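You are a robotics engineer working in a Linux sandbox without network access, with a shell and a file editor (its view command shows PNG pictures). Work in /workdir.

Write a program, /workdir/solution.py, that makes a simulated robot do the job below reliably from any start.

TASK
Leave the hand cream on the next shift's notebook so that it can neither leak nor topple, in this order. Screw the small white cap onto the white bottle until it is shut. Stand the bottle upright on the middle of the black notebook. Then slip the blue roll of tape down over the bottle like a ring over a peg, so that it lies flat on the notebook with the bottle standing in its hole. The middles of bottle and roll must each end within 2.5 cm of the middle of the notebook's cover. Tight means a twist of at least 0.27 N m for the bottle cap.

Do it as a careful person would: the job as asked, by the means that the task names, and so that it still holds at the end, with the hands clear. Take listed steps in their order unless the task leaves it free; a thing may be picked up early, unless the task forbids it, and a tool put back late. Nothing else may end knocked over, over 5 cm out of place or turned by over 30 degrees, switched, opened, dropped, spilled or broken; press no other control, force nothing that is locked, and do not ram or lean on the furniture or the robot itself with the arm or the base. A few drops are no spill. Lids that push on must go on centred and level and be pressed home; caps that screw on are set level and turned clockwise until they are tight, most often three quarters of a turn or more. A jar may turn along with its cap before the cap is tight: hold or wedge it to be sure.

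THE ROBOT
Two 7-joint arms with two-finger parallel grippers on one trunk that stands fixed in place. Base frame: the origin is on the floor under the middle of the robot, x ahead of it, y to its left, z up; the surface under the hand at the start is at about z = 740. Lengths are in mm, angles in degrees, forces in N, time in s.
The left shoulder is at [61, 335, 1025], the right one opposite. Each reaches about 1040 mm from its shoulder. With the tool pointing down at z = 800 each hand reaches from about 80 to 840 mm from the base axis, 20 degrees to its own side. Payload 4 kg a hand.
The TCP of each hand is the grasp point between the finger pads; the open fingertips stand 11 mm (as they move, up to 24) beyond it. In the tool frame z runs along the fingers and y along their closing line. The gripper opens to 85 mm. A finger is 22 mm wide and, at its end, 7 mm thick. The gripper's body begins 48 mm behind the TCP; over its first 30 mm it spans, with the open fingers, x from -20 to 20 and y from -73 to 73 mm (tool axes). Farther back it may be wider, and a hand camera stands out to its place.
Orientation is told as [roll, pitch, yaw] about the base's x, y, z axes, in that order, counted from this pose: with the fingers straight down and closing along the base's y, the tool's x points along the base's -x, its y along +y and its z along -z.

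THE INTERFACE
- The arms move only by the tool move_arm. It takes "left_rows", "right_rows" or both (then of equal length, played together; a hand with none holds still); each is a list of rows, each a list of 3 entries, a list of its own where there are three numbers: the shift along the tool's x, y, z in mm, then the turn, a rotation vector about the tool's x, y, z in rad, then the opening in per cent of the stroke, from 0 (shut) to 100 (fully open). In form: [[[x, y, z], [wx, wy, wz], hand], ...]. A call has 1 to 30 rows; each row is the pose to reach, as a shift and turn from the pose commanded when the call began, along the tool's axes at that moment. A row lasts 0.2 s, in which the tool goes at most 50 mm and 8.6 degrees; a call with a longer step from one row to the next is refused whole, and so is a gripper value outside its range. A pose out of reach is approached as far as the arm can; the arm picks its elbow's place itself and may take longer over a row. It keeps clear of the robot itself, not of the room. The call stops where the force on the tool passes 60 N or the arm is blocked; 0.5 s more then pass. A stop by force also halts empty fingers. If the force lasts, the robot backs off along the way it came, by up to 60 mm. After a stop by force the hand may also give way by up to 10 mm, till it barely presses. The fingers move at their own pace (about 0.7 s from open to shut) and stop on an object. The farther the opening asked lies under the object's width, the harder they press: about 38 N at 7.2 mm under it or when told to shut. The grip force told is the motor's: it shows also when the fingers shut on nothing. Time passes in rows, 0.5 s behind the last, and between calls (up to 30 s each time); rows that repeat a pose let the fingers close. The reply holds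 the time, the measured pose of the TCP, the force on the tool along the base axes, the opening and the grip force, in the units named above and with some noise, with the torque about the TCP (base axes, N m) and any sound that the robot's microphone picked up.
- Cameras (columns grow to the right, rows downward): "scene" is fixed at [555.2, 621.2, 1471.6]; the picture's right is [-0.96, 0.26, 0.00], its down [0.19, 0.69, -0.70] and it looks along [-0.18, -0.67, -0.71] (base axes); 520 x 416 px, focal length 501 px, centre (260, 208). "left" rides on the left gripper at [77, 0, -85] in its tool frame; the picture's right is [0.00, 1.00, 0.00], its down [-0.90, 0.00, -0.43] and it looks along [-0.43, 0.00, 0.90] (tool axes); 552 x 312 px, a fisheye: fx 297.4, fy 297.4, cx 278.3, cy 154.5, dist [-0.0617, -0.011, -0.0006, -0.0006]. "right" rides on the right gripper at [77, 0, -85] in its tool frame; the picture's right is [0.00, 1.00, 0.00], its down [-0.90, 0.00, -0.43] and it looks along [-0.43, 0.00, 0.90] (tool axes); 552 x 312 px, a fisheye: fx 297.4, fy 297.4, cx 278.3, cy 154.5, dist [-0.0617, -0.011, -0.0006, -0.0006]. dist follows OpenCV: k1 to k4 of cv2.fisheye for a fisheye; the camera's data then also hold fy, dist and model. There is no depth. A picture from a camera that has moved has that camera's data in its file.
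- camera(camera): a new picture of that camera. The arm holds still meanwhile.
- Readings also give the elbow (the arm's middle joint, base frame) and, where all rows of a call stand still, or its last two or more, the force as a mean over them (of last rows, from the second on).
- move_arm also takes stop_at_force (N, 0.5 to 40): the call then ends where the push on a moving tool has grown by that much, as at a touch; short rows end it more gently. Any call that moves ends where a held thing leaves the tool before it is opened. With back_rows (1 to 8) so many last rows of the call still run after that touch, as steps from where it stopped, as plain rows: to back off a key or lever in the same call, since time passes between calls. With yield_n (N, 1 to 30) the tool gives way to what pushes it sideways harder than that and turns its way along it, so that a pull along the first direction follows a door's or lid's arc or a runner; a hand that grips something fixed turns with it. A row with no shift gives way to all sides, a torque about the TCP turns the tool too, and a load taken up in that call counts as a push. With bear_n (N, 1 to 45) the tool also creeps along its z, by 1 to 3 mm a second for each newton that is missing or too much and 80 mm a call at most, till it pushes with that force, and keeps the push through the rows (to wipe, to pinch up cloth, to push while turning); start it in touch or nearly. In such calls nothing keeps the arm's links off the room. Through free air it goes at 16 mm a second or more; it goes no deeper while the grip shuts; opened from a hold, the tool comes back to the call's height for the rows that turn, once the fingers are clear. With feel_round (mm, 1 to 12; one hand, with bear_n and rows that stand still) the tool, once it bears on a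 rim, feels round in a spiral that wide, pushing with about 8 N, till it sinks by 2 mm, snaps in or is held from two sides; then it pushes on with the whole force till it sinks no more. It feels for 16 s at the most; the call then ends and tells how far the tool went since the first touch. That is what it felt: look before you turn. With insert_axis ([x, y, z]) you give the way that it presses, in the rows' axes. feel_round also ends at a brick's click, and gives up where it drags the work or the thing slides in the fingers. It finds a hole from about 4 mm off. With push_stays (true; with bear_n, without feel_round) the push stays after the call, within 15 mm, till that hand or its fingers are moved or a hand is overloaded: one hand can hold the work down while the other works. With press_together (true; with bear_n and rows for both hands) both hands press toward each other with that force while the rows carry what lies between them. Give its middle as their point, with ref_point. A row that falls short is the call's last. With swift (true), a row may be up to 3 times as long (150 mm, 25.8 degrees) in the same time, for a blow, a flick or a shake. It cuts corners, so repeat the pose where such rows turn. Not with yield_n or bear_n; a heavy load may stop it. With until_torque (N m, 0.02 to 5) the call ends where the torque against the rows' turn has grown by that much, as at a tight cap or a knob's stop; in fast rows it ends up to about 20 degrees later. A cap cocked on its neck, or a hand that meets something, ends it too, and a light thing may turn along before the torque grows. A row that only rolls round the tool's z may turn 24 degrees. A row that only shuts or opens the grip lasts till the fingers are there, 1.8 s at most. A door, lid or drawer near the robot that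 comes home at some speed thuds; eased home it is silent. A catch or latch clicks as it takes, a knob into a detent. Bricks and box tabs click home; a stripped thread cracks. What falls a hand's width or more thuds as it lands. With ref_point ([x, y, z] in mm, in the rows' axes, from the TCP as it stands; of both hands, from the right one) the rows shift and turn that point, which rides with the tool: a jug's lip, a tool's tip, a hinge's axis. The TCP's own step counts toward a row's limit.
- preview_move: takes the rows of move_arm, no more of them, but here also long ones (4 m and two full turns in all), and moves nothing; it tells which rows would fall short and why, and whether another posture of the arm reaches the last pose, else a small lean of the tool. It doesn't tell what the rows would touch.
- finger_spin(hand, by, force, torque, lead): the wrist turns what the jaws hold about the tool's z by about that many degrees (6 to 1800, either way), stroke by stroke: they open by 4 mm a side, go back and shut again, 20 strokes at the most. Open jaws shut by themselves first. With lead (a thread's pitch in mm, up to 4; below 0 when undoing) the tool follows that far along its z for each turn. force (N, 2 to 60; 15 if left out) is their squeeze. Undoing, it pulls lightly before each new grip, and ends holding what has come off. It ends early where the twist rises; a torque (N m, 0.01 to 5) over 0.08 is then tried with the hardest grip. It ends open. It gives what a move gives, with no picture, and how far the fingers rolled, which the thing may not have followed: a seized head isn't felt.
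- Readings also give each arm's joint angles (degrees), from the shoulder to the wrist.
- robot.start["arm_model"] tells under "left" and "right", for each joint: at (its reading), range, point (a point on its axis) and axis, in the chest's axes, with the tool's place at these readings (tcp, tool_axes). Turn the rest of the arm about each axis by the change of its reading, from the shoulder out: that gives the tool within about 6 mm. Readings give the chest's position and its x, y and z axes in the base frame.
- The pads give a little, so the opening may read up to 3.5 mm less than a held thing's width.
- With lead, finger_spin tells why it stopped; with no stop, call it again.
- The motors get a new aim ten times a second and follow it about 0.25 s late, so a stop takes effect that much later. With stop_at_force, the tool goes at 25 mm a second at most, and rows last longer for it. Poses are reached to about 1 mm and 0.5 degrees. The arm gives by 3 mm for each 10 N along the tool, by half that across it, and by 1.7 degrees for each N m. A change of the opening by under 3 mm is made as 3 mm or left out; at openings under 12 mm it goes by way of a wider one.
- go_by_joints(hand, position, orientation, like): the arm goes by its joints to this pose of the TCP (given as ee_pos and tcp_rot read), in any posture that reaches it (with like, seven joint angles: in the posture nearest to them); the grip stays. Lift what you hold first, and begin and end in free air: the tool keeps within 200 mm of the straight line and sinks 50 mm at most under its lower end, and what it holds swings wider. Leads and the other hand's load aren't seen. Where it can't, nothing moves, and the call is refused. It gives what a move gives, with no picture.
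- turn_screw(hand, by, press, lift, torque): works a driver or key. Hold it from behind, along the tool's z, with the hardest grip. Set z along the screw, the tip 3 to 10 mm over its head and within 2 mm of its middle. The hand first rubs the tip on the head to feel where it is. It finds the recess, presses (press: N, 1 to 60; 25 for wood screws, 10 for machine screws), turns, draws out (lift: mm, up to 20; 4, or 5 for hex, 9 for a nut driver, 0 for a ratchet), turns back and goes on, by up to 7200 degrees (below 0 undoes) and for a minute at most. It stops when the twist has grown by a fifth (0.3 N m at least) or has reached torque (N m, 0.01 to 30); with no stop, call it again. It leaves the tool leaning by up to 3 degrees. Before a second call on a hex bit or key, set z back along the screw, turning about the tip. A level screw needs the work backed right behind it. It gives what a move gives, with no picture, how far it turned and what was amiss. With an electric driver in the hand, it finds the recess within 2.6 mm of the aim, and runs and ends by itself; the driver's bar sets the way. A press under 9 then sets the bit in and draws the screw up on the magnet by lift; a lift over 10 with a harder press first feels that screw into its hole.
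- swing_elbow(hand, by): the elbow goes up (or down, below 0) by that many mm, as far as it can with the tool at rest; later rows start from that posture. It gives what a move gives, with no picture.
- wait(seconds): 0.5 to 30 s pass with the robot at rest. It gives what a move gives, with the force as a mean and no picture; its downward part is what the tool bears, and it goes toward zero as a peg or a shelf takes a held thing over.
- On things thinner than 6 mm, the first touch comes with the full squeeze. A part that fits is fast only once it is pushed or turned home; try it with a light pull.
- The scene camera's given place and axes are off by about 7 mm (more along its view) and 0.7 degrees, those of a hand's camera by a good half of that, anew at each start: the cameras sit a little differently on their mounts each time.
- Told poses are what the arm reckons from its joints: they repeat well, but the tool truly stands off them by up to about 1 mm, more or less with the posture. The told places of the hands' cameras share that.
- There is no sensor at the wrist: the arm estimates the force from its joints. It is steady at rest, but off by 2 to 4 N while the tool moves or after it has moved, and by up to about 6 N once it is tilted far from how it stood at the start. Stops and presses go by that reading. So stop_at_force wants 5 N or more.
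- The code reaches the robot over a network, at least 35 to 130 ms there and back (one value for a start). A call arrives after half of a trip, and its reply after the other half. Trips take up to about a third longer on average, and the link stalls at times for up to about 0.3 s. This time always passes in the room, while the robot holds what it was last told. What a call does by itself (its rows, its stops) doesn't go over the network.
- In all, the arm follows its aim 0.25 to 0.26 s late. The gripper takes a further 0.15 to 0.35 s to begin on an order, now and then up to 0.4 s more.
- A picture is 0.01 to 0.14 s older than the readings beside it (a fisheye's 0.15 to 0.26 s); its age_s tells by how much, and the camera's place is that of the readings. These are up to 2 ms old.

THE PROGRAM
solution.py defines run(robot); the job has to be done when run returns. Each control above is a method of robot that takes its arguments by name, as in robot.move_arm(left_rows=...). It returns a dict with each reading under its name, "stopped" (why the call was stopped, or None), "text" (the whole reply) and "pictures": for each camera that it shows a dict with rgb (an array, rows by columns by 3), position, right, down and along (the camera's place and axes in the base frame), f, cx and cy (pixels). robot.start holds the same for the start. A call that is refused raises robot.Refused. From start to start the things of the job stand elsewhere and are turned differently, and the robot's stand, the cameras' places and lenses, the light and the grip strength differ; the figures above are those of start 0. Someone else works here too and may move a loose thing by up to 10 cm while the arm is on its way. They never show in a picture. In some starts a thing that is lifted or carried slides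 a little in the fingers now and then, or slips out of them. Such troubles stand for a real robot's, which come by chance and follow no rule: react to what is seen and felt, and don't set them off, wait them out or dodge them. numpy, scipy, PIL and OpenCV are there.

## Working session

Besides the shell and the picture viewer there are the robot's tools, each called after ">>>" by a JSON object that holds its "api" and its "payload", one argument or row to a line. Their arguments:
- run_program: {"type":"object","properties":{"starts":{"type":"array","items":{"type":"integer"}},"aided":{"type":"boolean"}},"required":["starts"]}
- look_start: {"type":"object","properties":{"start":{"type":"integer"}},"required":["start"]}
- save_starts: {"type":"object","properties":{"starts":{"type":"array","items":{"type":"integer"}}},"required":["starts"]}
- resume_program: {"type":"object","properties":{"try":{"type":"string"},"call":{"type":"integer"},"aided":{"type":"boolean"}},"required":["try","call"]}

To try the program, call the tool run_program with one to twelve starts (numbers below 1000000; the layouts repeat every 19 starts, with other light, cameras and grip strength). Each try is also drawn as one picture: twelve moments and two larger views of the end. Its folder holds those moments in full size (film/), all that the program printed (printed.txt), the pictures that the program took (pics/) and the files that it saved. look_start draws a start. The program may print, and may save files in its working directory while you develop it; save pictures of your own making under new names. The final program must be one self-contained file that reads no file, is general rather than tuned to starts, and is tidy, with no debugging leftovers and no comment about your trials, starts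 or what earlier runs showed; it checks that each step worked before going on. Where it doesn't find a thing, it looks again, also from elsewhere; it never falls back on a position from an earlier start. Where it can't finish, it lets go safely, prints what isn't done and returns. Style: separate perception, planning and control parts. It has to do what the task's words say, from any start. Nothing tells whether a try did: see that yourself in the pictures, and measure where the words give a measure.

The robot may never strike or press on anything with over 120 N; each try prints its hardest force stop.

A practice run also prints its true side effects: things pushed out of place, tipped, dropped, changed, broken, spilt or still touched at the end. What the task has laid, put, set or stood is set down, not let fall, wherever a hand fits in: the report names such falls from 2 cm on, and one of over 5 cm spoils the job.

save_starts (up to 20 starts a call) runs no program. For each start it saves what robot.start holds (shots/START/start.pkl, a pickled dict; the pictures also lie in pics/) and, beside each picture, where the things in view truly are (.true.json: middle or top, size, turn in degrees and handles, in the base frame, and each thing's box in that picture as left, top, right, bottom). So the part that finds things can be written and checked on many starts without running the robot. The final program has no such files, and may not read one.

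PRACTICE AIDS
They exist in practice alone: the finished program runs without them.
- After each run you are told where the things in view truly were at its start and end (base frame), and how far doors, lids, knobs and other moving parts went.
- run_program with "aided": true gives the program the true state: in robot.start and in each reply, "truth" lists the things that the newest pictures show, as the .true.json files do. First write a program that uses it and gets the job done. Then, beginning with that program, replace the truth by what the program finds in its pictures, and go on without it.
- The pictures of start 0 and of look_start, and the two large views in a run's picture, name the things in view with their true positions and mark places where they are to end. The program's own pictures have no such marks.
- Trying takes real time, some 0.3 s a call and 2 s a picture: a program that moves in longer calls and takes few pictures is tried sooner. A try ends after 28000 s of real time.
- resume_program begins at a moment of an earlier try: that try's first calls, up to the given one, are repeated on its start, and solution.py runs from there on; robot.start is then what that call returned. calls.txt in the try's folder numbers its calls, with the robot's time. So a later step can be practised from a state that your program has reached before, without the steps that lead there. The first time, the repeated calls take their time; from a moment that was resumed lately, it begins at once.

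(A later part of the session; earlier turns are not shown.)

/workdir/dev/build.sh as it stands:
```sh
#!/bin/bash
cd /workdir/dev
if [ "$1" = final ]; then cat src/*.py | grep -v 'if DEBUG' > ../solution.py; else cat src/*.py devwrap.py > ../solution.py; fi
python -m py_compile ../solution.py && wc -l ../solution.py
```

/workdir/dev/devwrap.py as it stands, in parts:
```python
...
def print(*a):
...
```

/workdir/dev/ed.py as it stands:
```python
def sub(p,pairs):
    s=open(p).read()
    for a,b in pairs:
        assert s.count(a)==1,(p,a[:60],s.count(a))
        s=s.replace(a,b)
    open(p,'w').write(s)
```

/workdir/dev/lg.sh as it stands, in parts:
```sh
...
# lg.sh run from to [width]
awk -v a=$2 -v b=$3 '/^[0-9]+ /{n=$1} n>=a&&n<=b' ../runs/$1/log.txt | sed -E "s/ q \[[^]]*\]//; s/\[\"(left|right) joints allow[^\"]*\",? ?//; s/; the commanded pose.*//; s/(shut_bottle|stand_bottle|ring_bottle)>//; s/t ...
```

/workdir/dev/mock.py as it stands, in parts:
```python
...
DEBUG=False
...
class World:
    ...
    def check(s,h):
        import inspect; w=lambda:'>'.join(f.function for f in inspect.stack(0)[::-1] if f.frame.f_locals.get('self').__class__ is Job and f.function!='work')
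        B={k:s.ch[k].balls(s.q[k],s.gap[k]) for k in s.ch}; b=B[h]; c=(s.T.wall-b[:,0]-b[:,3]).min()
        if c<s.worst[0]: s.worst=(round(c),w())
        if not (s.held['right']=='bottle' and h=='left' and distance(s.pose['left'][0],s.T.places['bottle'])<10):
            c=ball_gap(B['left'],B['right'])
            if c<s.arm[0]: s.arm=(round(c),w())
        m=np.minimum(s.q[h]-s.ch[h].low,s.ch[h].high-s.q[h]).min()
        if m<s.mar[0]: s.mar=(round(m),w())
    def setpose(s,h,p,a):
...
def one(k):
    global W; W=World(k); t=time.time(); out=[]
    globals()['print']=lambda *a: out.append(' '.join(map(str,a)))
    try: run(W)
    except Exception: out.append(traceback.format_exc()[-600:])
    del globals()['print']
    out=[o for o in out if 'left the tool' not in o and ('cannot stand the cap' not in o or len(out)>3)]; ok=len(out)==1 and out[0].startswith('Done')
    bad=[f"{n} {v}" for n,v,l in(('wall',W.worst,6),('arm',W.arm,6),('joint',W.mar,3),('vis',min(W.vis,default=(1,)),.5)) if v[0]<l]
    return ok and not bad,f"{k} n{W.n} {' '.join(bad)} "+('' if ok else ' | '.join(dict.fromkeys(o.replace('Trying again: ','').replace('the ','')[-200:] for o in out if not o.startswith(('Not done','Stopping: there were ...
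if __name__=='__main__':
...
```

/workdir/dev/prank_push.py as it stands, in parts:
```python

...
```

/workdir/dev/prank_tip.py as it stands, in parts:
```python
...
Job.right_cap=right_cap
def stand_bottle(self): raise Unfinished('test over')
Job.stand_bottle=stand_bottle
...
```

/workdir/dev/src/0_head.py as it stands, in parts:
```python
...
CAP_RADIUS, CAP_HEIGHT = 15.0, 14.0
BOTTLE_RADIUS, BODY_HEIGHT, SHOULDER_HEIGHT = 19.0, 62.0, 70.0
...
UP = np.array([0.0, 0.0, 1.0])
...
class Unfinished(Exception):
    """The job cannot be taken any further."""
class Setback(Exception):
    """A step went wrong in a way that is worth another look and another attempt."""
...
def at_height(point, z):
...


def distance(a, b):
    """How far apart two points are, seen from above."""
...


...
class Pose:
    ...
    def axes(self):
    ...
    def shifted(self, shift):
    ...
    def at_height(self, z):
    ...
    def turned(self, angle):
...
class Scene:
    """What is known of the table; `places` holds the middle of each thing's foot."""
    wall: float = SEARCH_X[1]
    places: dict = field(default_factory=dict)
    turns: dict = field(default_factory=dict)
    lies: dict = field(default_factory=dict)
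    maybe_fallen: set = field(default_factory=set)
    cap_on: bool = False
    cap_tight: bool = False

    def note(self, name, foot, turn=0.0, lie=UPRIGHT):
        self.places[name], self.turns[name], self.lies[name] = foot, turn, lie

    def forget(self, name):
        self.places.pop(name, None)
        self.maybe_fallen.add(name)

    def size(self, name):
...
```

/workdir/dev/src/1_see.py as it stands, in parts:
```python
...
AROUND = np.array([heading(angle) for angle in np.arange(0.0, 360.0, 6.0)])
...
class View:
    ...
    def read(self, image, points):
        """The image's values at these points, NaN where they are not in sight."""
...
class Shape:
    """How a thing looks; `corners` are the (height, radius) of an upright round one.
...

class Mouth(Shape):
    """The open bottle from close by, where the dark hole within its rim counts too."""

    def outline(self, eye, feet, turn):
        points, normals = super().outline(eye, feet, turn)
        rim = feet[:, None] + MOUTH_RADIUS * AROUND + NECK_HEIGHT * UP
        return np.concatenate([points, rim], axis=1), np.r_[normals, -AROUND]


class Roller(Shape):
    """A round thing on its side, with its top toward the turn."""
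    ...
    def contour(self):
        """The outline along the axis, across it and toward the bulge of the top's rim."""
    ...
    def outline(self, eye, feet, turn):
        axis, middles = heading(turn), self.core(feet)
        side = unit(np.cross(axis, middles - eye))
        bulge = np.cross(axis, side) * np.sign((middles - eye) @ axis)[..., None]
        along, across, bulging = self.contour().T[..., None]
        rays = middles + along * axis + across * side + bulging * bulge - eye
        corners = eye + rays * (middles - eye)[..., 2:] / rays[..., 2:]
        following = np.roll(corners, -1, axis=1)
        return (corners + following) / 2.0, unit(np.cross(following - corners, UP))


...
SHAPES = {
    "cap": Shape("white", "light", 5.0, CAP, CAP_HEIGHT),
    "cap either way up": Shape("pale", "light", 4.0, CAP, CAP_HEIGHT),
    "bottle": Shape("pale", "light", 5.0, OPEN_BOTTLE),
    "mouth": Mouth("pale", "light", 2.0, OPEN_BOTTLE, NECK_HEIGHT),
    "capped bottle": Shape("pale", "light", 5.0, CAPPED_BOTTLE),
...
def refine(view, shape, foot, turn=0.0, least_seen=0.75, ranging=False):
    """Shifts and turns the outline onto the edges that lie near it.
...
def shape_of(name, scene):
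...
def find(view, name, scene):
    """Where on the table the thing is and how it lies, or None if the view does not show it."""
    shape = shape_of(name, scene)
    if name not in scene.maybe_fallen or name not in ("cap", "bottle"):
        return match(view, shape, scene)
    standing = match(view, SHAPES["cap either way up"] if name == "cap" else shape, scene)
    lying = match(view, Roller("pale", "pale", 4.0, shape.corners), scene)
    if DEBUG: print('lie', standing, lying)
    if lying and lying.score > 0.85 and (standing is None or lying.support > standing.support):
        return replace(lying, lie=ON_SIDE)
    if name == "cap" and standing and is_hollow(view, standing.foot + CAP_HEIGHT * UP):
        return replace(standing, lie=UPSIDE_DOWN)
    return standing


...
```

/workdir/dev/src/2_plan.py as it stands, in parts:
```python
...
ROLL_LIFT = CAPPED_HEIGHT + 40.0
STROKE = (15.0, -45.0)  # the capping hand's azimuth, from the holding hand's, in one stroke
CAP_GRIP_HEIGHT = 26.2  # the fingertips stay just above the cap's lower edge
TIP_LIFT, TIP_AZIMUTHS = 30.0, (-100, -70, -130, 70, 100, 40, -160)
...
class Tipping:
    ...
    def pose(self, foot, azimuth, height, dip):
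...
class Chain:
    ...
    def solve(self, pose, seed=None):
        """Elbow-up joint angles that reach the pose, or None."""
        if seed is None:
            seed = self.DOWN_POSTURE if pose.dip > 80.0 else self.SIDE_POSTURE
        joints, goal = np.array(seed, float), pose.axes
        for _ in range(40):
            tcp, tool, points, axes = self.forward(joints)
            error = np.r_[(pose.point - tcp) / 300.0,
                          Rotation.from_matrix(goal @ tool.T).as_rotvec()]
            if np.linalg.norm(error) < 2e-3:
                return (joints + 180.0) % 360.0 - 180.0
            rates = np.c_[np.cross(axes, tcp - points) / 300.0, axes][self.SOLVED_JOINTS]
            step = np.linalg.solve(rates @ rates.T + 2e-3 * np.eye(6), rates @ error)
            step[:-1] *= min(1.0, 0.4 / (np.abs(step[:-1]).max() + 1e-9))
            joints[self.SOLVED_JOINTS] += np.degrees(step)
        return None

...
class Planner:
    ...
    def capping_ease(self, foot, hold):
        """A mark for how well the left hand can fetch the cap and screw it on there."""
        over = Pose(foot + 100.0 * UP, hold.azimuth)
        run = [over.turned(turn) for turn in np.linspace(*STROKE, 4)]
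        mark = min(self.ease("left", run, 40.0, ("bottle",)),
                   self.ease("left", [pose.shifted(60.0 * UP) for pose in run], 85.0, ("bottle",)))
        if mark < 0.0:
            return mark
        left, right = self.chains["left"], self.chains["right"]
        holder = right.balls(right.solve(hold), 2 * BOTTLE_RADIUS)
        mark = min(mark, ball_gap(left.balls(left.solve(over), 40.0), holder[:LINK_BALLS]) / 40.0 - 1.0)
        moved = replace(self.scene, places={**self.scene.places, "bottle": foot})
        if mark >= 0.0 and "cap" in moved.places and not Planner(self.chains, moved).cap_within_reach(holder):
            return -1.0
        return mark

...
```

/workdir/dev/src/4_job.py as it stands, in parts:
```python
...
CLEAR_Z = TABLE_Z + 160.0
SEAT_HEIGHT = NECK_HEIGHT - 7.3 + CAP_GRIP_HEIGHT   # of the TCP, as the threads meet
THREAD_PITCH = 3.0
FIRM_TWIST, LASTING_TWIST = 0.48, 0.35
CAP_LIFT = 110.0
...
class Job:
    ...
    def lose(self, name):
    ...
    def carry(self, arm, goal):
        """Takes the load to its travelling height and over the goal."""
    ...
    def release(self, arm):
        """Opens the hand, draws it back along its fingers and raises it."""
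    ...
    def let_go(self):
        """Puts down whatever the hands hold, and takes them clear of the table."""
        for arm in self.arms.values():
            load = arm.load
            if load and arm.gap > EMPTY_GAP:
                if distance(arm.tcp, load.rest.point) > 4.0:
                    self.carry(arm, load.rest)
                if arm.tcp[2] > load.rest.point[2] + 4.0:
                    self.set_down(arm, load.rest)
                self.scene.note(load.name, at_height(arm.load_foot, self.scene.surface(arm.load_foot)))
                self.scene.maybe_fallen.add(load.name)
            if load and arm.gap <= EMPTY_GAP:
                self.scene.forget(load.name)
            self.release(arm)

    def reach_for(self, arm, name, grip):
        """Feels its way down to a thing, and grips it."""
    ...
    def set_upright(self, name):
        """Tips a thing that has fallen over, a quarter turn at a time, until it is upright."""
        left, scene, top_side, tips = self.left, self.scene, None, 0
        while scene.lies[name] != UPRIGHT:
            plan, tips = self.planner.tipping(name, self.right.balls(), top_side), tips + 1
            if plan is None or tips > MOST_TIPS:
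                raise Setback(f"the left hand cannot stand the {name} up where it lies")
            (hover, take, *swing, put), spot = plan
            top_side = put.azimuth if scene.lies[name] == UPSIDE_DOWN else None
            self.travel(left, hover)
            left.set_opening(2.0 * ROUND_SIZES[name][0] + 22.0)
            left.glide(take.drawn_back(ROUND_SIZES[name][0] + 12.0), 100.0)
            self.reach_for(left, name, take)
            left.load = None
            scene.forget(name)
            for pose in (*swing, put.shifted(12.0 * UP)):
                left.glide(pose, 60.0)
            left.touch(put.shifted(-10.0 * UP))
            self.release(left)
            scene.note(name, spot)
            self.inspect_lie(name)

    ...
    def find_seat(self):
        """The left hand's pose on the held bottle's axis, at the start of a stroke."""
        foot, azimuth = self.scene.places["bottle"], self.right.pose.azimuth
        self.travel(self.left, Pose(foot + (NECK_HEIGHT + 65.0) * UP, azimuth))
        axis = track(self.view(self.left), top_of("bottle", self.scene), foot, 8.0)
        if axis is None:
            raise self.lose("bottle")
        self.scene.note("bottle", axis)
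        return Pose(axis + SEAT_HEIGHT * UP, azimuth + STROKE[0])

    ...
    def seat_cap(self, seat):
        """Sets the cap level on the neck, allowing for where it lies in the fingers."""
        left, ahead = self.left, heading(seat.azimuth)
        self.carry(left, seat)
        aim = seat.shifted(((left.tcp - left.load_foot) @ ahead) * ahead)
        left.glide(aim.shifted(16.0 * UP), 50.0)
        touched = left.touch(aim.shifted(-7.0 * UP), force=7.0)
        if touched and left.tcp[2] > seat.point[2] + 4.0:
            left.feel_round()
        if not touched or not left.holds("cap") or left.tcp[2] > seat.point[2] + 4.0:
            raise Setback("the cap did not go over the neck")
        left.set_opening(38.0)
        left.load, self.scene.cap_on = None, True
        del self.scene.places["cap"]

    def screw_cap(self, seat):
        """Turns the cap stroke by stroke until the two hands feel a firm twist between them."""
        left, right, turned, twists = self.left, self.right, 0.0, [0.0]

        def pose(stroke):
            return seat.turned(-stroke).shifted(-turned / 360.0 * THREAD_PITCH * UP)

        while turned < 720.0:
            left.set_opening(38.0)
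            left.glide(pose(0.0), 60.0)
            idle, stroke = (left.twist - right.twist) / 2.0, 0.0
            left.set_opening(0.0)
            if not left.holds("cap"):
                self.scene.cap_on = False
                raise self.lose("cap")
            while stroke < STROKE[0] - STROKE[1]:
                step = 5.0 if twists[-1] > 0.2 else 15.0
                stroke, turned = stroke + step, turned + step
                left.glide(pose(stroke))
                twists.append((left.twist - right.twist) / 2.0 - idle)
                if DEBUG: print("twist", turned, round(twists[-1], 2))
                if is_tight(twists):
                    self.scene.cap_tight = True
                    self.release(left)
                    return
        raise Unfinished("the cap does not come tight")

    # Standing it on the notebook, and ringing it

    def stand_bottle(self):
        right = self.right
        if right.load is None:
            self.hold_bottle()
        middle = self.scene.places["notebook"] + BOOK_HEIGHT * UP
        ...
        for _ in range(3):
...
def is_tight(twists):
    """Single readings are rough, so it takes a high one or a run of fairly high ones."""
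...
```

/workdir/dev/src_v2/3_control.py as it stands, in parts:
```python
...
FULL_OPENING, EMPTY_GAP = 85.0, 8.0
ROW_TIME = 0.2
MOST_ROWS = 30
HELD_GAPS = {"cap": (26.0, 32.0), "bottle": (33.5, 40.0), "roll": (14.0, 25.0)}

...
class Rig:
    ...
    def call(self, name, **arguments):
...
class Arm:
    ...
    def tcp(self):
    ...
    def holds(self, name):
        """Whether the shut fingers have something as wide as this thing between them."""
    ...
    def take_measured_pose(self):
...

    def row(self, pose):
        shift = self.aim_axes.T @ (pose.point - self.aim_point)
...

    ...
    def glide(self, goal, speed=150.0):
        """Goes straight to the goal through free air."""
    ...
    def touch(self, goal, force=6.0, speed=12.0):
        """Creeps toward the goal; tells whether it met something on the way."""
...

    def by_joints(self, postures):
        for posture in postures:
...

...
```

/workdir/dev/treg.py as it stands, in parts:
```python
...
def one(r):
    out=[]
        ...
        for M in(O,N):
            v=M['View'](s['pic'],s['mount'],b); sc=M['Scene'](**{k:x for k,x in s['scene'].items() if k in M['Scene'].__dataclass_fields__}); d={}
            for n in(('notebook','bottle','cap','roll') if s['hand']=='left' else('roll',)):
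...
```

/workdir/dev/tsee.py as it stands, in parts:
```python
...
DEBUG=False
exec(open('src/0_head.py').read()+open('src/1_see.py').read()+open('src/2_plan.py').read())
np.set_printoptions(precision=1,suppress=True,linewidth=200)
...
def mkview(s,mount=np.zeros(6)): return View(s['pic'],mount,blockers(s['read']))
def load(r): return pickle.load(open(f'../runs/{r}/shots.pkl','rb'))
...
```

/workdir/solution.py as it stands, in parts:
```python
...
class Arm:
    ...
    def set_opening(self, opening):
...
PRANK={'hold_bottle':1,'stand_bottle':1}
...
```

View /tmp/h.png

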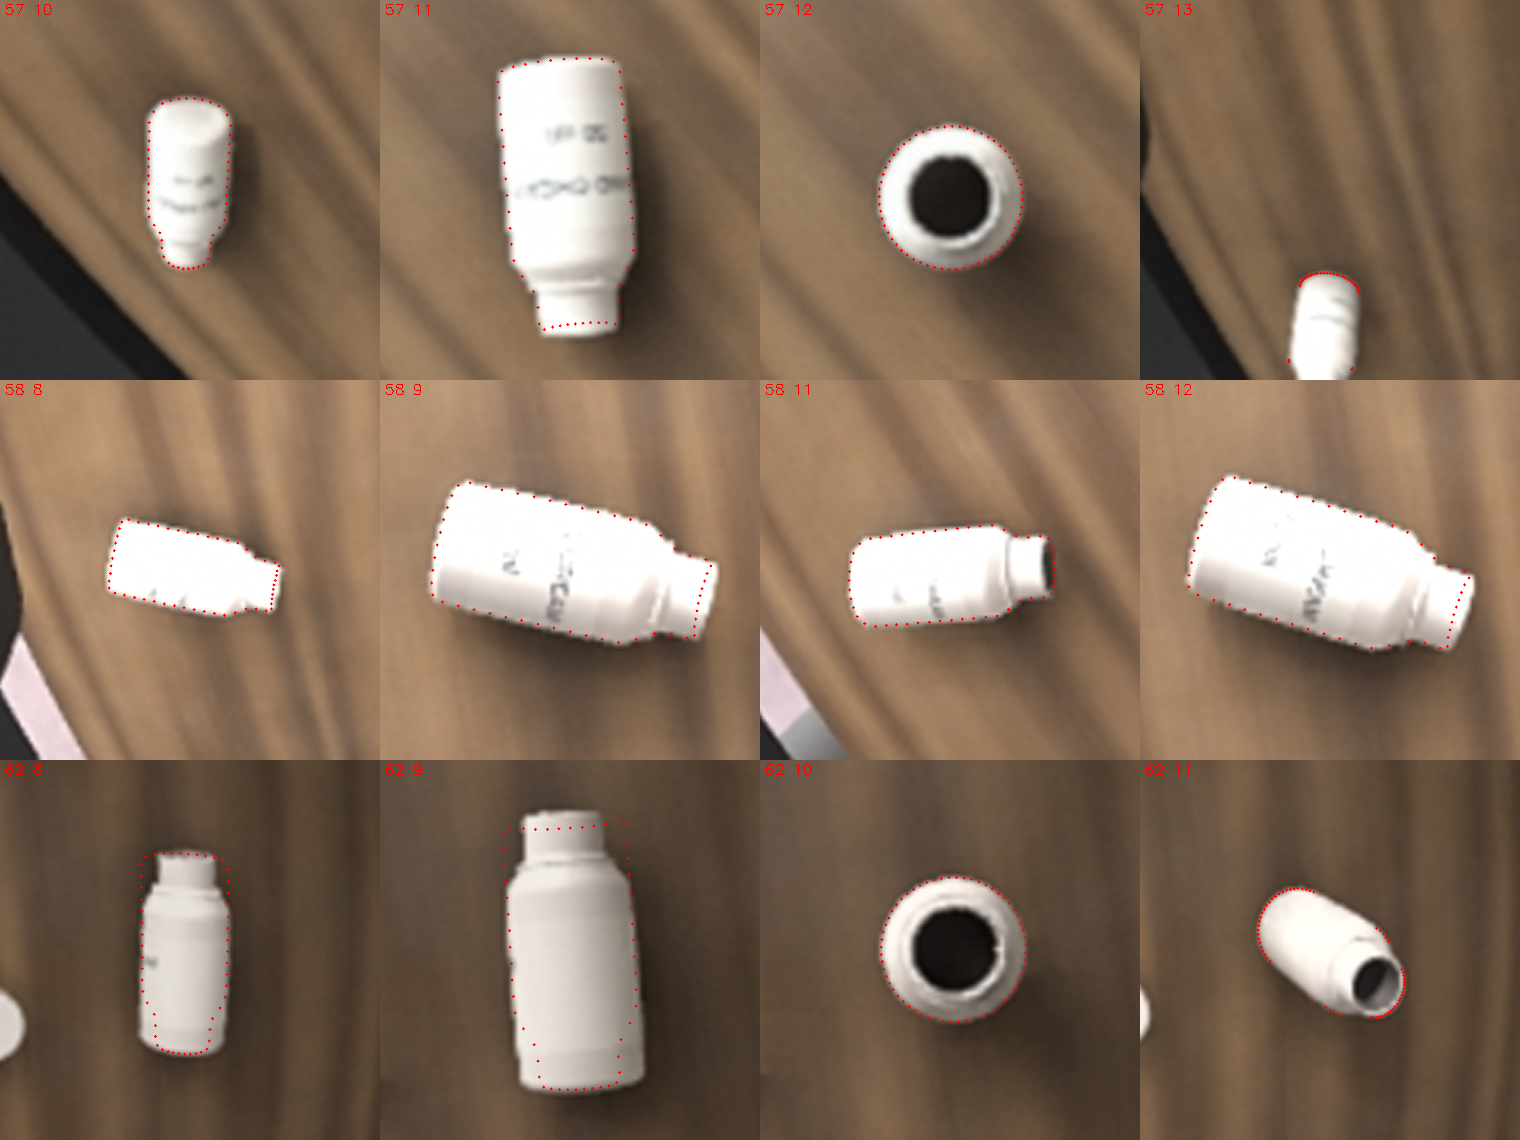

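```bash
cd /workdir/dev && export OMP_NUM_THREADS=1 OPENBLAS_NUM_THREADS=1 && cat > /tmp/e.py <<'E'
import sys; sys.path.insert(0,'.')
from ed import sub
sub('src/1_see.py',[
('''        bulge = np.cross(axis, side) * np.sign((middles - eye) @ axis)[..., None]
        along, across, bulging = self.contour().T[..., None]
        rays = middles + along * axis + across * side + bulging * bulge - eye
''','''        along, across, bulging = self.contour().T[..., None]
        rays = middles + along * axis - eye
        rays += across * side + bulging * np.sign(rays @ axis)[..., None] * np.cross(axis, side)
'''),
('''class Mouth(Shape):
''','''class Flask(Shape):
    """The open bottle, whose middle is dark when seen from above."""

    def core(self, feet):
        return feet[:, None] + 0.8 * BOTTLE_RADIUS * AROUND[::10] + BODY_HEIGHT * UP


class Mouth(Flask):
'''),
('''"bottle": Shape("pale"''','''"bottle": Flask("pale"''')])
sub('src/4_job.py',[
('''                left.glide(pose, 60.0)
            left.touch(put''','''                left.glide(pose, 60.0)
                if not left.holds(name):
                    raise Setback(f"the {name} has slid in the fingers")
            left.touch(put''')])
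E
python /tmp/e.py; cat > tly2.py <<'E'
from tsee import *
import os,warnings; warnings.simplefilter('ignore')
from multiprocessing import Pool
def one(r):
  out=[]; last=None
  for i,s in enumerate(load(r)):
    if s['hand']!='left' or 'look' not in s['tag'] or 'scene' not in s: continue
    v=None
    for n in('cap','bottle'):
        T=s['truth'].get(n); sc=Scene(s['scene']['wall'],cap_on=s['scene']['cap_on'])
        if not T or not 45<T['tilt']<135 or (n=='cap' and sc.cap_on): continue
        v=v or mkview(s,s['mount']); c=at_height(T['centre'],740); co=shape_of(n,sc).corners
        fs=[max((refine(v,Roller('pale',m,4.,co),c,T['yaw']+a) for a in(90,-90)),key=lambda f:f.score) for m in('pale','light')]
        st=refine(v,SHAPES['cap either way up' if n=='cap' else 'bottle'],c)
        if fs[0].score>.6: out.append(f"{r} {i} {n} "+' | '.join(f"{distance(f.foot,c):.1f} {(f.turn-T['yaw'])%180-90:.0f} {f.score:.2f} {f.support:.2f}" for f in fs)+f' st {st.score:.2f} {st.support:.2f}')
  return out[:7]
for o in Pool(2).map(one,['009_start22','009_start28','010_start33','010_start36','012_start47','012_start56','013_start57','013_start58','013_start62']): print('\n'.join(o))
E
timeout 500 python tly2.py
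```

```text
009_start28 105 cap 3.5 0 1.00 0.56 | 3.2 -0 1.00 0.81 st 0.47 0.22
009_start28 106 cap 5.2 2 0.93 0.60 | 4.7 1 0.96 0.61 st 0.43 0.25
009_start28 107 cap 3.5 -1 1.00 0.74 | 2.4 0 1.00 0.78 st 0.63 0.35
010_start33 27 cap 0.2 0 1.00 0.78 | 0.2 -0 1.00 0.91 st 0.50 0.21
010_start36 12 cap 0.7 -1 1.00 0.93 | 0.6 -0 1.00 0.95 st 0.57 0.25
010_start36 14 cap 0.6 -1 1.00 0.90 | 0.9 -1 1.00 0.96 st 0.51 0.26
012_start47 34 cap 1.5 -0 1.00 0.93 | 1.5 -1 1.00 0.93 st 0.48 0.19
012_start56 17 bottle 1.4 -3 0.73 0.37 | 2.8 0 0.73 0.54 st 0.31 0.17
012_start56 22 bottle 3.2 -1 0.85 0.40 | 2.0 -0 0.88 0.53 st 0.29 0.25
012_start56 23 bottle 3.1 -2 0.93 0.52 | 2.8 -0 0.95 0.54 st 0.25 0.19
013_start57 9 bottle 7.0 1 0.80 0.37 | 6.1 1 0.80 0.50 st 0.29 0.33
013_start57 10 bottle 3.3 -0 0.98 0.62 | 2.4 0 0.96 0.55 st 0.77 0.38
013_start57 11 bottle 1.8 0 1.00 0.68 | 1.3 0 0.99 0.78 st 0.54 0.31
013_start58 8 bottle 0.8 1 0.93 0.62 | 0.8 1 0.93 0.53 st 0.20 0.09
013_start58 9 bottle 1.3 1 1.00 0.73 | 0.8 1 1.00 0.81 st 0.56 0.18
013_start58 10 bottle 0.6 1 0.93 0.57 | 0.9 0 0.94 0.60 st 0.20 0.10
013_start58 11 bottle 1.0 1 0.98 0.48 | 1.3 1 0.93 0.51 st 0.20 0.18
013_start58 12 bottle 0.6 0 1.00 0.68 | 0.2 1 1.00 0.80 st 0.51 0.23
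013_start58 13 bottle 0.4 1 0.93 0.53 | 0.2 1 0.93 0.61 st 0.20 0.10
013_start58 14 bottle 1.1 1 1.00 0.45 | 1.6 1 0.97 0.53 st 0.21 0.15
013_start62 8 bottle 3.4 0 1.00 0.69 | 3.3 -0 1.00 0.60 st 0.28 0.16
013_start62 9 bottle 0.3 0 1.00 0.73 | 0.5 -0 1.00 0.72 st 0.58 0.20
```

```bash
cd /workdir/dev && export OMP_NUM_THREADS=1 OPENBLAS_NUM_THREADS=1 && sed -i 's/Roller("pale", "pale", 4.0/Roller("pale", "light", 4.0/' src/1_see.py && python - <<'E'
s=open('treg.py').read()
s=s.replace("sc=M['Scene'](**{k:x for k,x in s['scene'].items() if k in M['Scene'].__dataclass_fields__}); d={}",
"z=dict(s['scene']); z.setdefault('turns',{'notebook':z.get('book_turn')}); z.setdefault('book_turn',z['turns'].get('notebook')); z['cap_handled']=False; z['maybe_fallen']=set(); sc=M['Scene'](**{k:x for k,x in z.items() if k in M['Scene'].__dataclass_fields__}); d={}")
open('treg.py','w').write(s)
E
timeout 570 python treg.py src_v2 011; ./build.sh; cat prank_push.py >> ../solution.py
```

```text
notebook old 98 err [ 2.8  7.  15.8] score [0.65 0.86 0.94]
notebook new 97 err [ 2.7  7.1 46.4] score [0.67 0.86 0.94]
bottle old 141 err [ 2.2  7.5 16.2] score [0.67 0.84 0.95]
bottle new 152 err [ 2.   7.2 16.2] score [0.69 0.87 0.96]
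cap old 141 err [1.7 5.  9.7] score [0.83 1.   1.  ]
cap new 141 err [1.7 5.  9.7] score [0.83 1.   1.  ]
roll old 107 err [ 1.9  6.5 21.3] score [0.7  0.94 1.  ]
roll new 107 err [ 1.9  6.5 21.3] score [0.7  0.94 1.  ]
012_start44 3 bottle left [0.78 0.64 0.78] None calibrate>inspect>look>view
012_start56 3 notebook left [10.09  0.64  0.57] [46.37  0.67  0.6 ] calibrate>inspect>look>view
013_start57 4 bottle left [4.71 0.63 0.56] None calibrate>inspect>look>view
013_start58 25 notebook left [3.69 0.62 0.75] None search>look>view
1700 ../solution.py
```

>>> {"api": "run_program", "payload": {
  "starts": [57,58,62],
  "aided": true
}}

```text
start 57: the program ran to its end; ended at 501 s after 274 calls; force stops 0; side effects: cream tipped; picture: runs/014_start57/film.png
truly, at the start (base frame, mm): hand cream bottle middle [334.0, 25.0, 781.0], turned 133.0 degrees; notebook middle [646.0, -131.0, 746.0], turned 56.0 degrees; masking tape middle [345.0, -479.0, 752.0], turned -162.0 degrees; bottle cap middle [510.0, 270.0, 747.0], turned 90.0 degrees
truly, at the end (base frame, mm): hand cream bottle middle [528.0, 41.0, 759.0], turned 176.0 degrees; notebook middle [646.0, -131.0, 746.0], turned 56.0 degrees; masking tape middle [345.0, -479.0, 752.0], turned -162.0 degrees; bottle cap middle [525.0, 3.0, 759.0], turned -4.0 degrees
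Trying again: the bottle is not where it was.
Trying again: the left hand was stopped in row 6 (left hand): the held thing left the tool; the commanded pose
Trying again: the bottle is not where it was.
Trying again: the left hand was stopped in row 6 (left hand): the held thing left the tool; the commanded pose
Trying again: go_by_joints was refused: it found no way there; nothing moved.
Trying again: move_arm was refused: row 1 steps farther than a row can; nothing moved.
Trying again: move_arm was refused: row 1 steps farther than a row can; nothing moved.
Stopping: there were too many setbacks.
The hands are not clear: move_arm was refused: row 1 steps farther than a row can; nothing moved.
Not done: the bottle does not stand on the middle of the notebook; the roll does not lie round the bottle.
SUM calls 270 pics 44 time 500.3 wall 770.0 mount [ 1.2  2.  -0.9 -0.   0.   0.1] [ 3.6 -0.5 -3.7  0.   0.   0. ]

start 58: the program ran to its end; ended at 665 s after 358 calls; force stops 0; side effects: none; picture: runs/014_start58/film.png
truly, at the start (base frame, mm): hand cream bottle middle [309.0, 143.0, 781.0], turned -124.0 degrees; notebook middle [684.0, -209.0, 746.0], turned -131.0 degrees; masking tape middle [363.0, -224.0, 752.0], turned 162.0 degrees; bottle cap middle [560.0, 220.0, 747.0], turned 90.0 degrees
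truly, at the end (base frame, mm): hand cream bottle middle [684.0, -210.0, 794.0], turned -88.0 degrees; notebook middle [684.0, -209.0, 746.0], turned -131.0 degrees; masking tape middle [361.0, -140.0, 752.0], turned 161.0 degrees; bottle cap middle [684.0, -210.0, 832.0], turned 11.0 degrees
Trying again: the bottle is not where it was.
Trying again: the bottle has slid in the fingers.
Trying again: the cap has slid in the fingers.
Trying again: the left hand was stopped (left hand): the held thing left the tool; the commanded pose is now t
Trying again: the bottle is not where it was.
Trying again: the bottle has slid in the fingers.
Trying again: the roll has moved.
Stopping: there were too many setbacks.
Not done: the roll does not lie round the bottle.
SUM calls 358 pics 74 time 665.4 wall 810.0 mount [-0.6  1.4  2.2 -0.  -0.1 -0.5] [-2.1  6.7 -4.2  0.   0.   0. ]

start 62: the program ran to its end; ended at 581 s after 376 calls; force stops 0; side effects: none; picture: runs/014_start62/film.png
truly, at the start (base frame, mm): hand cream bottle middle [594.0, 236.0, 781.0], turned -138.0 degrees; notebook middle [456.0, -220.0, 746.0], turned 8.0 degrees; masking tape middle [282.0, -300.0, 752.0], turned -6.0 degrees; bottle cap middle [510.0, 270.0, 747.0], turned 90.0 degrees
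truly, at the end (base frame, mm): hand cream bottle middle [457.0, -216.0, 794.0], turned 57.0 degrees; notebook middle [456.0, -220.0, 746.0], turned 8.0 degrees; masking tape middle [464.0, -222.0, 765.0], turned -3.0 degrees; bottle cap middle [457.0, -216.0, 833.0], turned 142.0 degrees
Trying again: the bottle is not where it was.
Trying again: the bottle is not where it was.
Done: the cap is tight, the bottle stands 4 mm and the roll lies 7 mm from the notebook's middle.
SUM calls 376 pics 98 time 581.1 wall 778.0 mount [-3.4 -1.2  2.3  0.  -0.1 -0.7] [ 3.7 -0.4  4.4  0.   0.   0. ]
```

```bash
cd /workdir/dev && awk '/Trying/{n++} n>=3' ../runs/014_start57/log.txt | sed -E 's/\["(left|right) joints allow[^"]*",? ?//; s/; the commanded.*//; s/Sighting\(foot=array//g; s/np.float64//g; s/([0-9]\.[0-9]{2})[0-9]+/\1/g; s/\.0([],])/\1/g; s/, /,/g; s/try_travel>//' | cut -c1-190 | grep -v "^2[0-3][0-9] .* go " | tail -62; grep -h REFUSED ../runs/*/log.txt | cut -c1-140 | sort | uniq -c
```

```text
      T cap [524,3,770] tilt 90 yaw -10.0
229 set_upright mo l 413.4 [530.2,40.3,787.9] [0.1,-0.1,80.2] F [-0.5,2.3,-1.7] gap 36.7 q [13,54,-36,81,35,56,43]  
      T bottle [530,40,759] tilt 91 yaw 170.0
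      T cap [524,3,758] tilt 91 yaw -10.0
230 set_upright mo l 415.9 [530,40.1,775.8] [0.1,-0.1,80.2] F [-0.5,0.8,-1.2] gap 36.7 q [13,56,-35,82,36,54,42] stopped in row 10 (left hand): the force on the tool changed by as much as wa
      T bottle [528,41,759] tilt 90 yaw 170.0
      T cap [522,3,759] tilt 90 yaw -10.0
231 set_upright>release mo l 417.1 [530,40.1,775.8] [0.1,-0.1,80.2] F [-0.6,0.6,-1.5] gap 61.6 q [13,56,-35,82,36,54,42]  
232 set_upright>release mo l 419.3 [530,40.4,822.5] [0.1,-0.1,80.2] F [0.9,1.7,-1.5] gap 61.6 q [12,52,-37,80,33,60,44]  
233 set_upright>release mo l 421.1 [530.2,40.2,900] [0.1,-0.1,80.2] F [0.3,1.1,-0.2] gap 61.6 q [12,46,-39,75,29,69,47]  
234 set_upright>release mo l 422.3 [530.2,40.2,900] [0.1,-0.1,80.2] F [0.4,1,-0.2] gap 85.3 q [12,46,-39,75,29,69,47]  
    note bottle [530.  40. 740.] err [ 2. -1.]
240 set_upright>inspect_lie>watch><genexpr>>travel go l 436.8 [421.7,-2.6,1016.1] [0.1,20,-100.1] F [-0.7,2.1,-2.9] gap 85.3 q [42,38,-20,64,-155,-96,39]  
241 set_upright>inspect_lie>watch><genexpr>>travel go l 438.2 [522.6,-3.1,946.1] [0,20,-100.1] F [-1.6,0.2,-1.6] gap 85.3 q [37,50,-19,53,-150,-93,47]  
242 PIC 41 left set_upright>inspect_lie>measure>look>view
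lie None ([527.5, 39. ,740. ]),turn=(260.44),score=0.99,support=0.81,lie='upright')
    note bottle [527.5  39.  740. ] on its side 260 err [-0.5 -2. ]
243 set_upright>travel go l 442.4 [692.4,-0.2,1270.9] [53.1,-2.8,-87.5] F [-0.3,-2,-1.5] gap 85.3 q [28,31,-29,50,-124,-68,32]  
244 set_upright>travel go l 444.5 [587.9,57.9,1693.9] [105.2,-15.4,-102.9] F [-0.2,-0.7,-0.2] gap 85.3 q [18,12,-40,47,-97,-44,18]  
245 set_upright>travel go l 446.6 [211.4,62,1941.8] [147.1,5.4,-117.2] F [-1.8,-1.7,0.8] gap 85.3 q [8,-8,-51,44,-69,-19,4]  
246 set_upright>travel go l 449.9 [442.3,-172.4,1692.9] [129.3,59.4,-118.4] F [0,-2,1.4] gap 85.3 q [17,13,-41,50,-36,15,16]  
247 set_upright>travel go l 452.4 [543.5,-233.6,1189.2] [-4.4,47.7,104.7] F [-1.1,-1.5,-0.7] gap 85.3 q [26,34,-31,56,0,49,28]  
248 set_upright>travel go l 454.8 [521.2,3.1,851.8] [-0.2,-22.1,80.6] F [-1.5,1.9,-1.7] gap 85.3 q [36,56,-21,61,34,83,40]  
249 set_upright mo l 457.0 [520.9,3.1,851.7] [-0.1,-22.2,80.6] F [-1.6,1.8,-1.6] gap 60.5 q [36,56,-21,61,34,83,40]  
250 set_upright mo l 458.7 [525.3,24.6,796.3] [-0.1,-22.2,80.6] F [-1.7,2.4,-1.8] gap 60.5 q [34,58,-20,66,36,75,38]  
251 set_upright>reach_for mo l 461.1 [527.3,35.3,768.2] [-0.1,-22.2,80.6] F [-1.5,2.3,-2.2] gap 60.5 q [33,60,-19,69,36,71,37]  
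252 set_upright>reach_for>grip mo l 463.0 [527.3,35.2,768.2] [-0.1,-22.1,80.6] F [-1.5,2.3,-2.1] gap 37.1 q [33,60,-19,69,36,71,37]  
      T cap [525,3,759] tilt 90 yaw -3.0
253 set_upright mo l 464.6 [527.2,35.1,797.8] [-0.2,-22.1,80.6] F [-1.4,2.7,-0.2] gap 24.8 q [33,58,-19,68,36,74,38] stopped in row 6 (left hand): the held thing left the tool
Trying again: the left hand was stopped in row 6 (left hand): the held thing left the tool
254 let_go>release mo l 466.6 [527.4,35.4,798.8] [-0.4,-21.9,80.7] F [-0.9,1.1,-1.3] gap 50.0 q [33,57,-19,69,36,74,38]  
255 let_go>release mo l 468.3 [525.6,26.2,821.4] [0.1,-21.9,80.5] F [0.2,2,-1.4] gap 50.0 q [34,56,-20,66,34,77,39]  
256 let_go>release mo l 470.1 [525.5,25.9,900.1] [0.1,-21.9,80.5] F [-1.8,1.2,-1.8] gap 50.0 q [34,51,-21,61,33,86,43]  
257 let_go>release mo l 471.3 [525.6,25.9,900.1] [0.1,-21.9,80.5] F [-1.8,1.2,-1.8] gap 85.0 q [34,51,-21,61,33,86,43]  
258 search>withdraw><genexpr>>travel go r 472.1 [429.5,-350.2,1000.2] [0,35.2,-90] F [-0.2,1.2,1] gap 62.3 q [-39,22,-14,100,153,-76,-55]  
259 search>travel go l 476.0 [514.3,205.3,988.4] [-9.2,-4.5,169.3] F [0.2,2.2,-3.8] gap 85.0 q [8,31,-21,79,18,80,-20]  
260 search>travel go l 480.0 [430,329.7,1040] [-0.1,0.1,-100.1] F [-0.2,0.5,0.1] gap 85.0 q [-16,10,-19,97,4,74,-84]  
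261 PIC 42 left search>look>view
lie None ([525.1, 42.5,740. ]),turn=(265.92),score=0.87,support=0.48,lie='upright')
    note bottle [525.1  42.5 740. ] on its side 266 err [-2.9  1.5]
262 check_lies>withdraw><genexpr>>travel go r 482.3 [429.5,-350.2,1000.2] [0,35.2,-90] F [-2,0.6,-0.9] gap 62.3 q [-39,22,-14,100,153,-76,-55]  
263 check_lies>inspect_lie>watch><genexpr>>travel go l 484.4 [554,90.9,1115.7] [34.1,-10.1,-127] F [-2,-0.7,-0.5] gap 85.0 q [-4,14,-23,90,-18,49,-65]  
264 check_lies>inspect_lie>watch><genexpr>>travel go l 486.4 [590.2,-98,1265.2] [66.5,-8.2,-141.5] F [-0.9,-0.1,-0.3] gap 85.0 q [6,17,-31,83,-39,24,-46]  
265 check_lies>inspect_lie>watch><genexpr>>travel go l 488.5 [585.1,-190.9,1392] [87.1,-9.8,-140.1] F [-1,-1,1.7] gap 85.0 q [17,20,-35,76,-55,0,-34]  
266 check_lies>inspect_lie>watch><genexpr>>travel go l 491.0 [704.9,-154.3,1261] [73.1,-13.8,-111.1] F [0.1,-2.1,-0.2] gap 85.0 q [27,33,-30,67,-96,-31,1]  
267 check_lies>inspect_lie>watch><genexpr>>travel go l 493.4 [630.8,-136.4,1014.8] [35.6,2,-98.9] F [-1.3,2.5,-0.9] gap 85.0 q [38,45,-25,58,-130,-61,28]  
268 check_lies>inspect_lie>watch><genexpr>>travel go l 495.9 [517.2,0.3,946.4] [-0.1,19.9,-100] F [-0.4,2,-3.4] gap 85.0 q [36,49,-21,55,-150,-92,45]  
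269 PIC 43 left check_lies>inspect_lie>measure>look>view
lie None ([526.2, 39.8,740. ]),turn=(266.30),score=0.99,support=0.80,lie='upright')
    note bottle [526.2  39.8 740. ] on its side 266 err [-1.8 -1.2]
270 set_upright>travel go l 500.3 [599.1,140.5,1453.7] [65.5,6.9,-70.9] F [0.5,1,-0.8] gap 85.0 q [45,19,-4,41,-119,-86,43]  
  REFUSED set_upright>travel go_by_joints go_by_joints was refused: it found no way there; nothing moved
Trying again: go_by_joints was refused: it found no way there; nothing moved.
  REFUSED let_go>release move_arm move_arm was refused: row 1 steps farther than a row can; nothing moved
Trying again: move_arm was refused: row 1 steps farther than a row can; nothing moved.
  REFUSED let_go>release move_arm move_arm was refused: row 1 steps farther than a row can; nothing moved
Trying again: move_arm was refused: row 1 steps farther than a row can; nothing moved.
Stopping: there were too many setbacks.
  REFUSED let_go>release move_arm move_arm was refused: row 1 steps farther than a row can; nothing moved
The hands are not clear: move_arm was refused: row 1 steps farther than a row can; nothing moved.
Not done: the bottle does not stand on the middle of the notebook; the roll does not lie round the bottle.
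SUM calls 270 pics 44 time 500.3 wall 770.0 mount [ 1.2  2.  -0.9 -0.   0.   0.1] [ 3.6 -0.5 -3.7  0.   0.   0. ]
      3   REFUSED let_go>release move_arm move_arm was refused: row 1 steps farther than a row can; nothing moved
      1   REFUSED set_upright>travel go_by_joints go_by_joints was refused: it found no way there; nothing moved
```

```bash
cd /workdir/dev && export OMP_NUM_THREADS=1 OPENBLAS_NUM_THREADS=1 && cat > /tmp/e.py <<'E'
import sys; sys.path.insert(0,'.')
from ed import sub
sub('src/2_plan.py',[('pose.dip > 80.0','pose.dip > 60.0')])
s=open('src/3_control.py').read()
a=s.index('    def row(self, pose)'); b=s.index('    def by_joints(self')
s=s[:a]+'''    def row(self, point, axes):
        shift = self.aim_axes.T @ (point - self.aim_point)
        turn = Rotation.from_matrix(self.aim_axes.T @ axes).as_rotvec()
        return [shift.tolist(), turn.tolist(), 100.0 * self.opening / FULL_OPENING]

    def still_row(self):
        return self.row(self.aim_point, self.aim_axes)

    def play(self, rows, **options):
        return self.rig.call("move_arm", **{f"{self.hand}_rows": rows}, **options)["stopped"]

    def follow(self, way, **options):
        """Passes through the (point, axes) of a way, one a row; returns why it was stopped, or None."""
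        for first in range(0, len(way), MOST_ROWS):
            part = way[first:first + MOST_ROWS]
            stopped = self.play([self.row(*each) for each in part], **options)
            if stopped:
                self.take_measured_pose()
                return stopped
            self.aim_point, self.aim_axes = part[-1]
        return None

    def line(self, goal, speed):
        """The straight way to the goal, starting and ending gently."""
        shift = goal.point - self.aim_point
        turn = Rotation.from_matrix(self.aim_axes.T @ goal.axes).as_rotvec(degrees=True)
        duration = max(np.linalg.norm(shift) / speed, np.linalg.norm(turn) / TURN_SPEED)
        count = math.ceil(duration / ROW_TIME + 1e-6)
        steps = np.r_[0.4, np.ones(count), 0.4] if count > 2 else np.ones(count)
        return [(self.aim_point + share * shift,
                 self.aim_axes @ Rotation.from_rotvec(share * turn, degrees=True).as_matrix())
                for share in np.cumsum(steps) / steps.sum()]

    def glide(self, goal, speed=150.0):
        """Goes straight to the goal through free air."""
        if np.allclose(goal.point, self.aim_point, atol=0.3) and np.allclose(goal.axes, self.aim_axes, atol=0.01):
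            return
        stopped = self.follow([*self.line(goal, speed), (goal.point, goal.axes)])
        if stopped:
            raise Setback(f"the {self.hand} hand was {stopped}")
        if np.linalg.norm(self.tcp - goal.point) > 8.0:
            raise Setback(f"the {self.hand} hand fell short of {goal.point.round()}")

    def touch(self, goal, force=6.0, speed=12.0):
        """Creeps toward the goal; tells whether it met something on the way."""
        start = self.pose
        if self.follow(self.line(goal, speed), stop_at_force=force) is None:
            return False
        way = goal.point - start.point
        self.aim_point = start.point + way * ((self.tcp - start.point) @ way) / (way @ way)
        self.aim_axes = start.axes
        return True

'''+s[b:]
s=s.replace('ROW_TIME = 0.2\nMOST_ROWS = 30\n','ROW_TIME, MOST_ROWS = 0.2, 30\nTURN_SPEED = 28.0\n')
open('src/3_control.py','w').write(s)
sub('src/4_job.py',[
('''                self.scene.forget(load.name)
            self.release(arm)
''','''                self.scene.forget(load.name)
            if arm.opening == 0.0 or arm.tcp[2] < CLEAR_Z - 5.0:
                self.release(arm)
''')])
s=open('mock.py').read()
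s=s.replace("        if m<s.mar[0]:","        s.top=max(getattr(s,'top',0),s.pose[h][0][2] if h=='left' else 0); s.topr=max(getattr(s,'topr',0),s.pose[h][0][2] if h=='right' else 0)\n        if m<s.mar[0]:")
s=s.replace("f\"{k} n{W.n} ","f\"{k} n{W.n} z{W.top:.0f}/{W.topr:.0f} ")
open('mock.py','w').write(s)
E
python /tmp/e.py; ./build.sh; timeout 280 python mock.py 0 19 v | cut -c1-40 | paste - - -;  FALL=2 timeout 290 python mock.py 0 19 v | cut -c1-60 | paste - -
```

```text
1703 ../solution.py
0 n125 z1041/1309   b334,25 n646,-131 r3	1 n145 z1078/1403   b309,143 n684,-209 r	2 n131 z1052/1475   b362,358 n645,110 r4
3 n119 z1041/1481   b462,147 n576,-96 r4	4 n112 z1040/1445   b501,98 n682,80 r522	5 n132 z1041/1461   b594,236 n456,-220 r
6 n113 z1041/1342   b475,-14 n693,-170 r	7 n121 z1040/1348   b722,257 n541,-43 r7	8 n128 z1094/1670   b474,-51 n677,98 r24
9 n124 z1060/1309   b459,190 n483,-123 r	10 n140 z1077/1163   b288,132 n628,-217 	11 n136 z1040/1471   b583,300 n329,-18 r
12 n128 z1062/1455   b467,354 n566,2 r67	13 n107 z1041/1379   b635,149 n646,-21 r	14 n132 z1045/1450   b624,337 n395,-10 r
15 n129 z1040/1484   b369,365 n461,-15 r	16 n123 z1041/1472   b547,223 n550,-72 r	17 n108 z1079/1373   b555,148 n650,-17 r
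18 n135 z1054/1288   b210,80 n428,49 r57	bad 0 of 19	
0 n172 z1041/1309   b326,36 n646,-131 r345,-479 c510,270 t26	1 n191 z1078/1403   b569,-108 n684,-209 r363,-224 c560,220 t
2 n131 z1052/1475   b362,358 n645,110 r403,-449 c510,320	3 n178 z1041/1481   b582,56 n576,-96 r452,-526 c510,220 t321
4 n112 z1040/1445   b501,98 n682,80 r522,-245 c510,270	5 n188 z1041/1461   b478,45 n456,-220 r282,-300 c510,270 t15
6 n153 z1041/1342   b474,-94 n693,-170 r632,-363 c560,220 t1	7 n88 z1107/1348  left hand cannot stand bottle up where it 
8 n191 z1094/1670   b552,-81 n677,98 r245,-209 c510,270 t344	9 n168 z1060/1309   b577,160 n483,-123 r643,-383 c510,270 t1
10 n140 z1077/1163   b288,132 n628,-217 r333,-299 c510,220	11 n176 z1040/1471   b499,51 n329,-18 r515,-425 c510,220 t24
12 n183 z1062/1455   b496,221 n566,2 r674,-350 c510,270 t150	13 n152 z1041/1379   b610,140 n646,-21 r459,-341 c510,320 t2
14 n132 z1045/1450   b624,337 n395,-10 r471,-274 c510,320	15 n191 z1040/1484   b395,302 n461,-15 r525,-410 c560,320 t1
16 n194 z1041/1472  bottle has slid in fingers. | Done: cap 	17 n166 z1079/1373   b573,0 n650,-17 r682,-333 c560,320 t359
18 n182 z1054/1288   b335,180 n428,49 r573,-358 c510,220 t19	bad 2 of 19
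```

```bash
cd /workdir/dev && export OMP_NUM_THREADS=1 OPENBLAS_NUM_THREADS=1 && cat > /tmp/e.py <<'E'
import sys; sys.path.insert(0,'.')
from ed import sub
s=open('src/4_job.py').read()
a=s.index('    def screw_cap(self'); b=s.index('    # Standing it on the notebook')
s=s[:a]+'''    def regrip_cap(self, pose):
        """Takes the cap on the neck anew; returns the twist that was read with the fingers open."""
        self.left.set_opening(CAP_LOOSE)
        self.left.glide(pose, 60.0)
        idle = self.twist()
        self.left.set_opening(0.0)
        if not self.left.holds("cap"):
            self.scene.cap_on = False
            raise self.lose("cap")
        return idle

    def twist(self):
        return (self.left.twist - self.right.twist) / 2.0

    def screw_cap(self, seat):
        """Turns the cap stroke by stroke until the two hands feel a firm twist between them."""
        scene, twists = self.scene, [0.0]

        def pose(stroke):
            return seat.turned(-stroke).shifted(-scene.cap_turned / 360.0 * THREAD_PITCH * UP)

        while not is_tight(twists):
            if scene.cap_turned > MOST_TURN:
                raise Unfinished("the cap does not come tight")
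            idle, stroke = self.regrip_cap(pose(0.0)), 0.0
            while stroke < STROKE and not is_tight(twists):
                step = 5.0 if twists[-1] > 0.2 else 15.0
                stroke, scene.cap_turned = stroke + step, scene.cap_turned + step
                self.left.glide(pose(stroke))
                twists.append(self.twist() - idle)
                if DEBUG: print("twist", scene.cap_turned, round(twists[-1], 2))
        if scene.cap_turned < LEAST_TURN:
            while scene.cap_turned > -STROKE:
                self.regrip_cap(pose(STROKE))
                scene.cap_turned -= STROKE
                self.left.glide(pose(0.0))
            scene.cap_turned = 0.0
            raise Setback("the cap jammed before it was down, and has been turned back")
        scene.cap_tight = True
        self.release(self.left)

'''+s[b:]
open('src/4_job.py','w').write(s)
sub('src/4_job.py',[
('''        left.set_opening(38.0)
        left.load, self.scene.cap_on = None, True
''','''        left.set_opening(CAP_LOOSE)
        left.load, self.scene.cap_on, self.scene.cap_turned = None, True, 0.0
'''),
('''THREAD_PITCH = 3.0
''','''THREAD_PITCH, LEAST_TURN, MOST_TURN = 3.0, 170.0, 720.0
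CAP_LOOSE = 2.0 * CAP_RADIUS + 8.0
'''),
('azimuth + STROKE[0])','azimuth + STROKE_START)')])
sub('src/2_plan.py',[
('''STROKE = (15.0, -45.0)  # the capping hand's azimuth, from the holding hand's, in one stroke
''','''STROKE, STROKE_START = 60.0, 15.0   # the capping hand starts so far round from the holding hand
'''),
('''run = [over.turned(turn) for turn in np.linspace(*STROKE, 4)]''','''run = [over.turned(STROKE_START - turn) for turn in np.linspace(0.0, STROKE, 4)]''')])
sub('src/0_head.py',[('''    cap_tight: bool = False
''','''    cap_turned: float = 0.0
    cap_tight: bool = False
''')])
E
python /tmp/e.py; cat > prank_cock.py <<'E'

_seat=Job.seat_cap; PRANK=[1]
def seat_cap(self,seat):
    if not PRANK: return _seat(self,seat)
    PRANK.pop(); left=self.left; y=KNOWN['bottle']['centre'][1]; tilt=7 if y<100 else 12 if y<148 else 18
    self.carry(left,seat); foot=seat.point-CAP_GRIP_HEIGHT*UP
    p=replace(seat,dip=90+tilt); aim=replace(p,point=foot-p.axes@((left.load_foot-left.tcp)@left.axes))
    left.glide(aim.shifted(18*UP),50.); print('SUM touch',tilt,left.touch(aim.shifted(-7*UP),force=9.),left.tcp[2]-aim.point[2])
    left.glide(left.pose.turned(-8))
    left.set_opening(CAP_LOOSE); left.load,self.scene.cap_on,self.scene.cap_turned=None,True,0.; del self.scene.places['cap']
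Job.seat_cap=seat_cap
def stand_bottle(self): raise Unfinished('test over')
Job.stand_bottle=stand_bottle
MOST_SETBACKS=4
E
./build.sh; timeout 200 python mock.py 0 4; cat prank_cock.py >> ../solution.py
```

```text
1719 ../solution.py
bad 0 of 4
```

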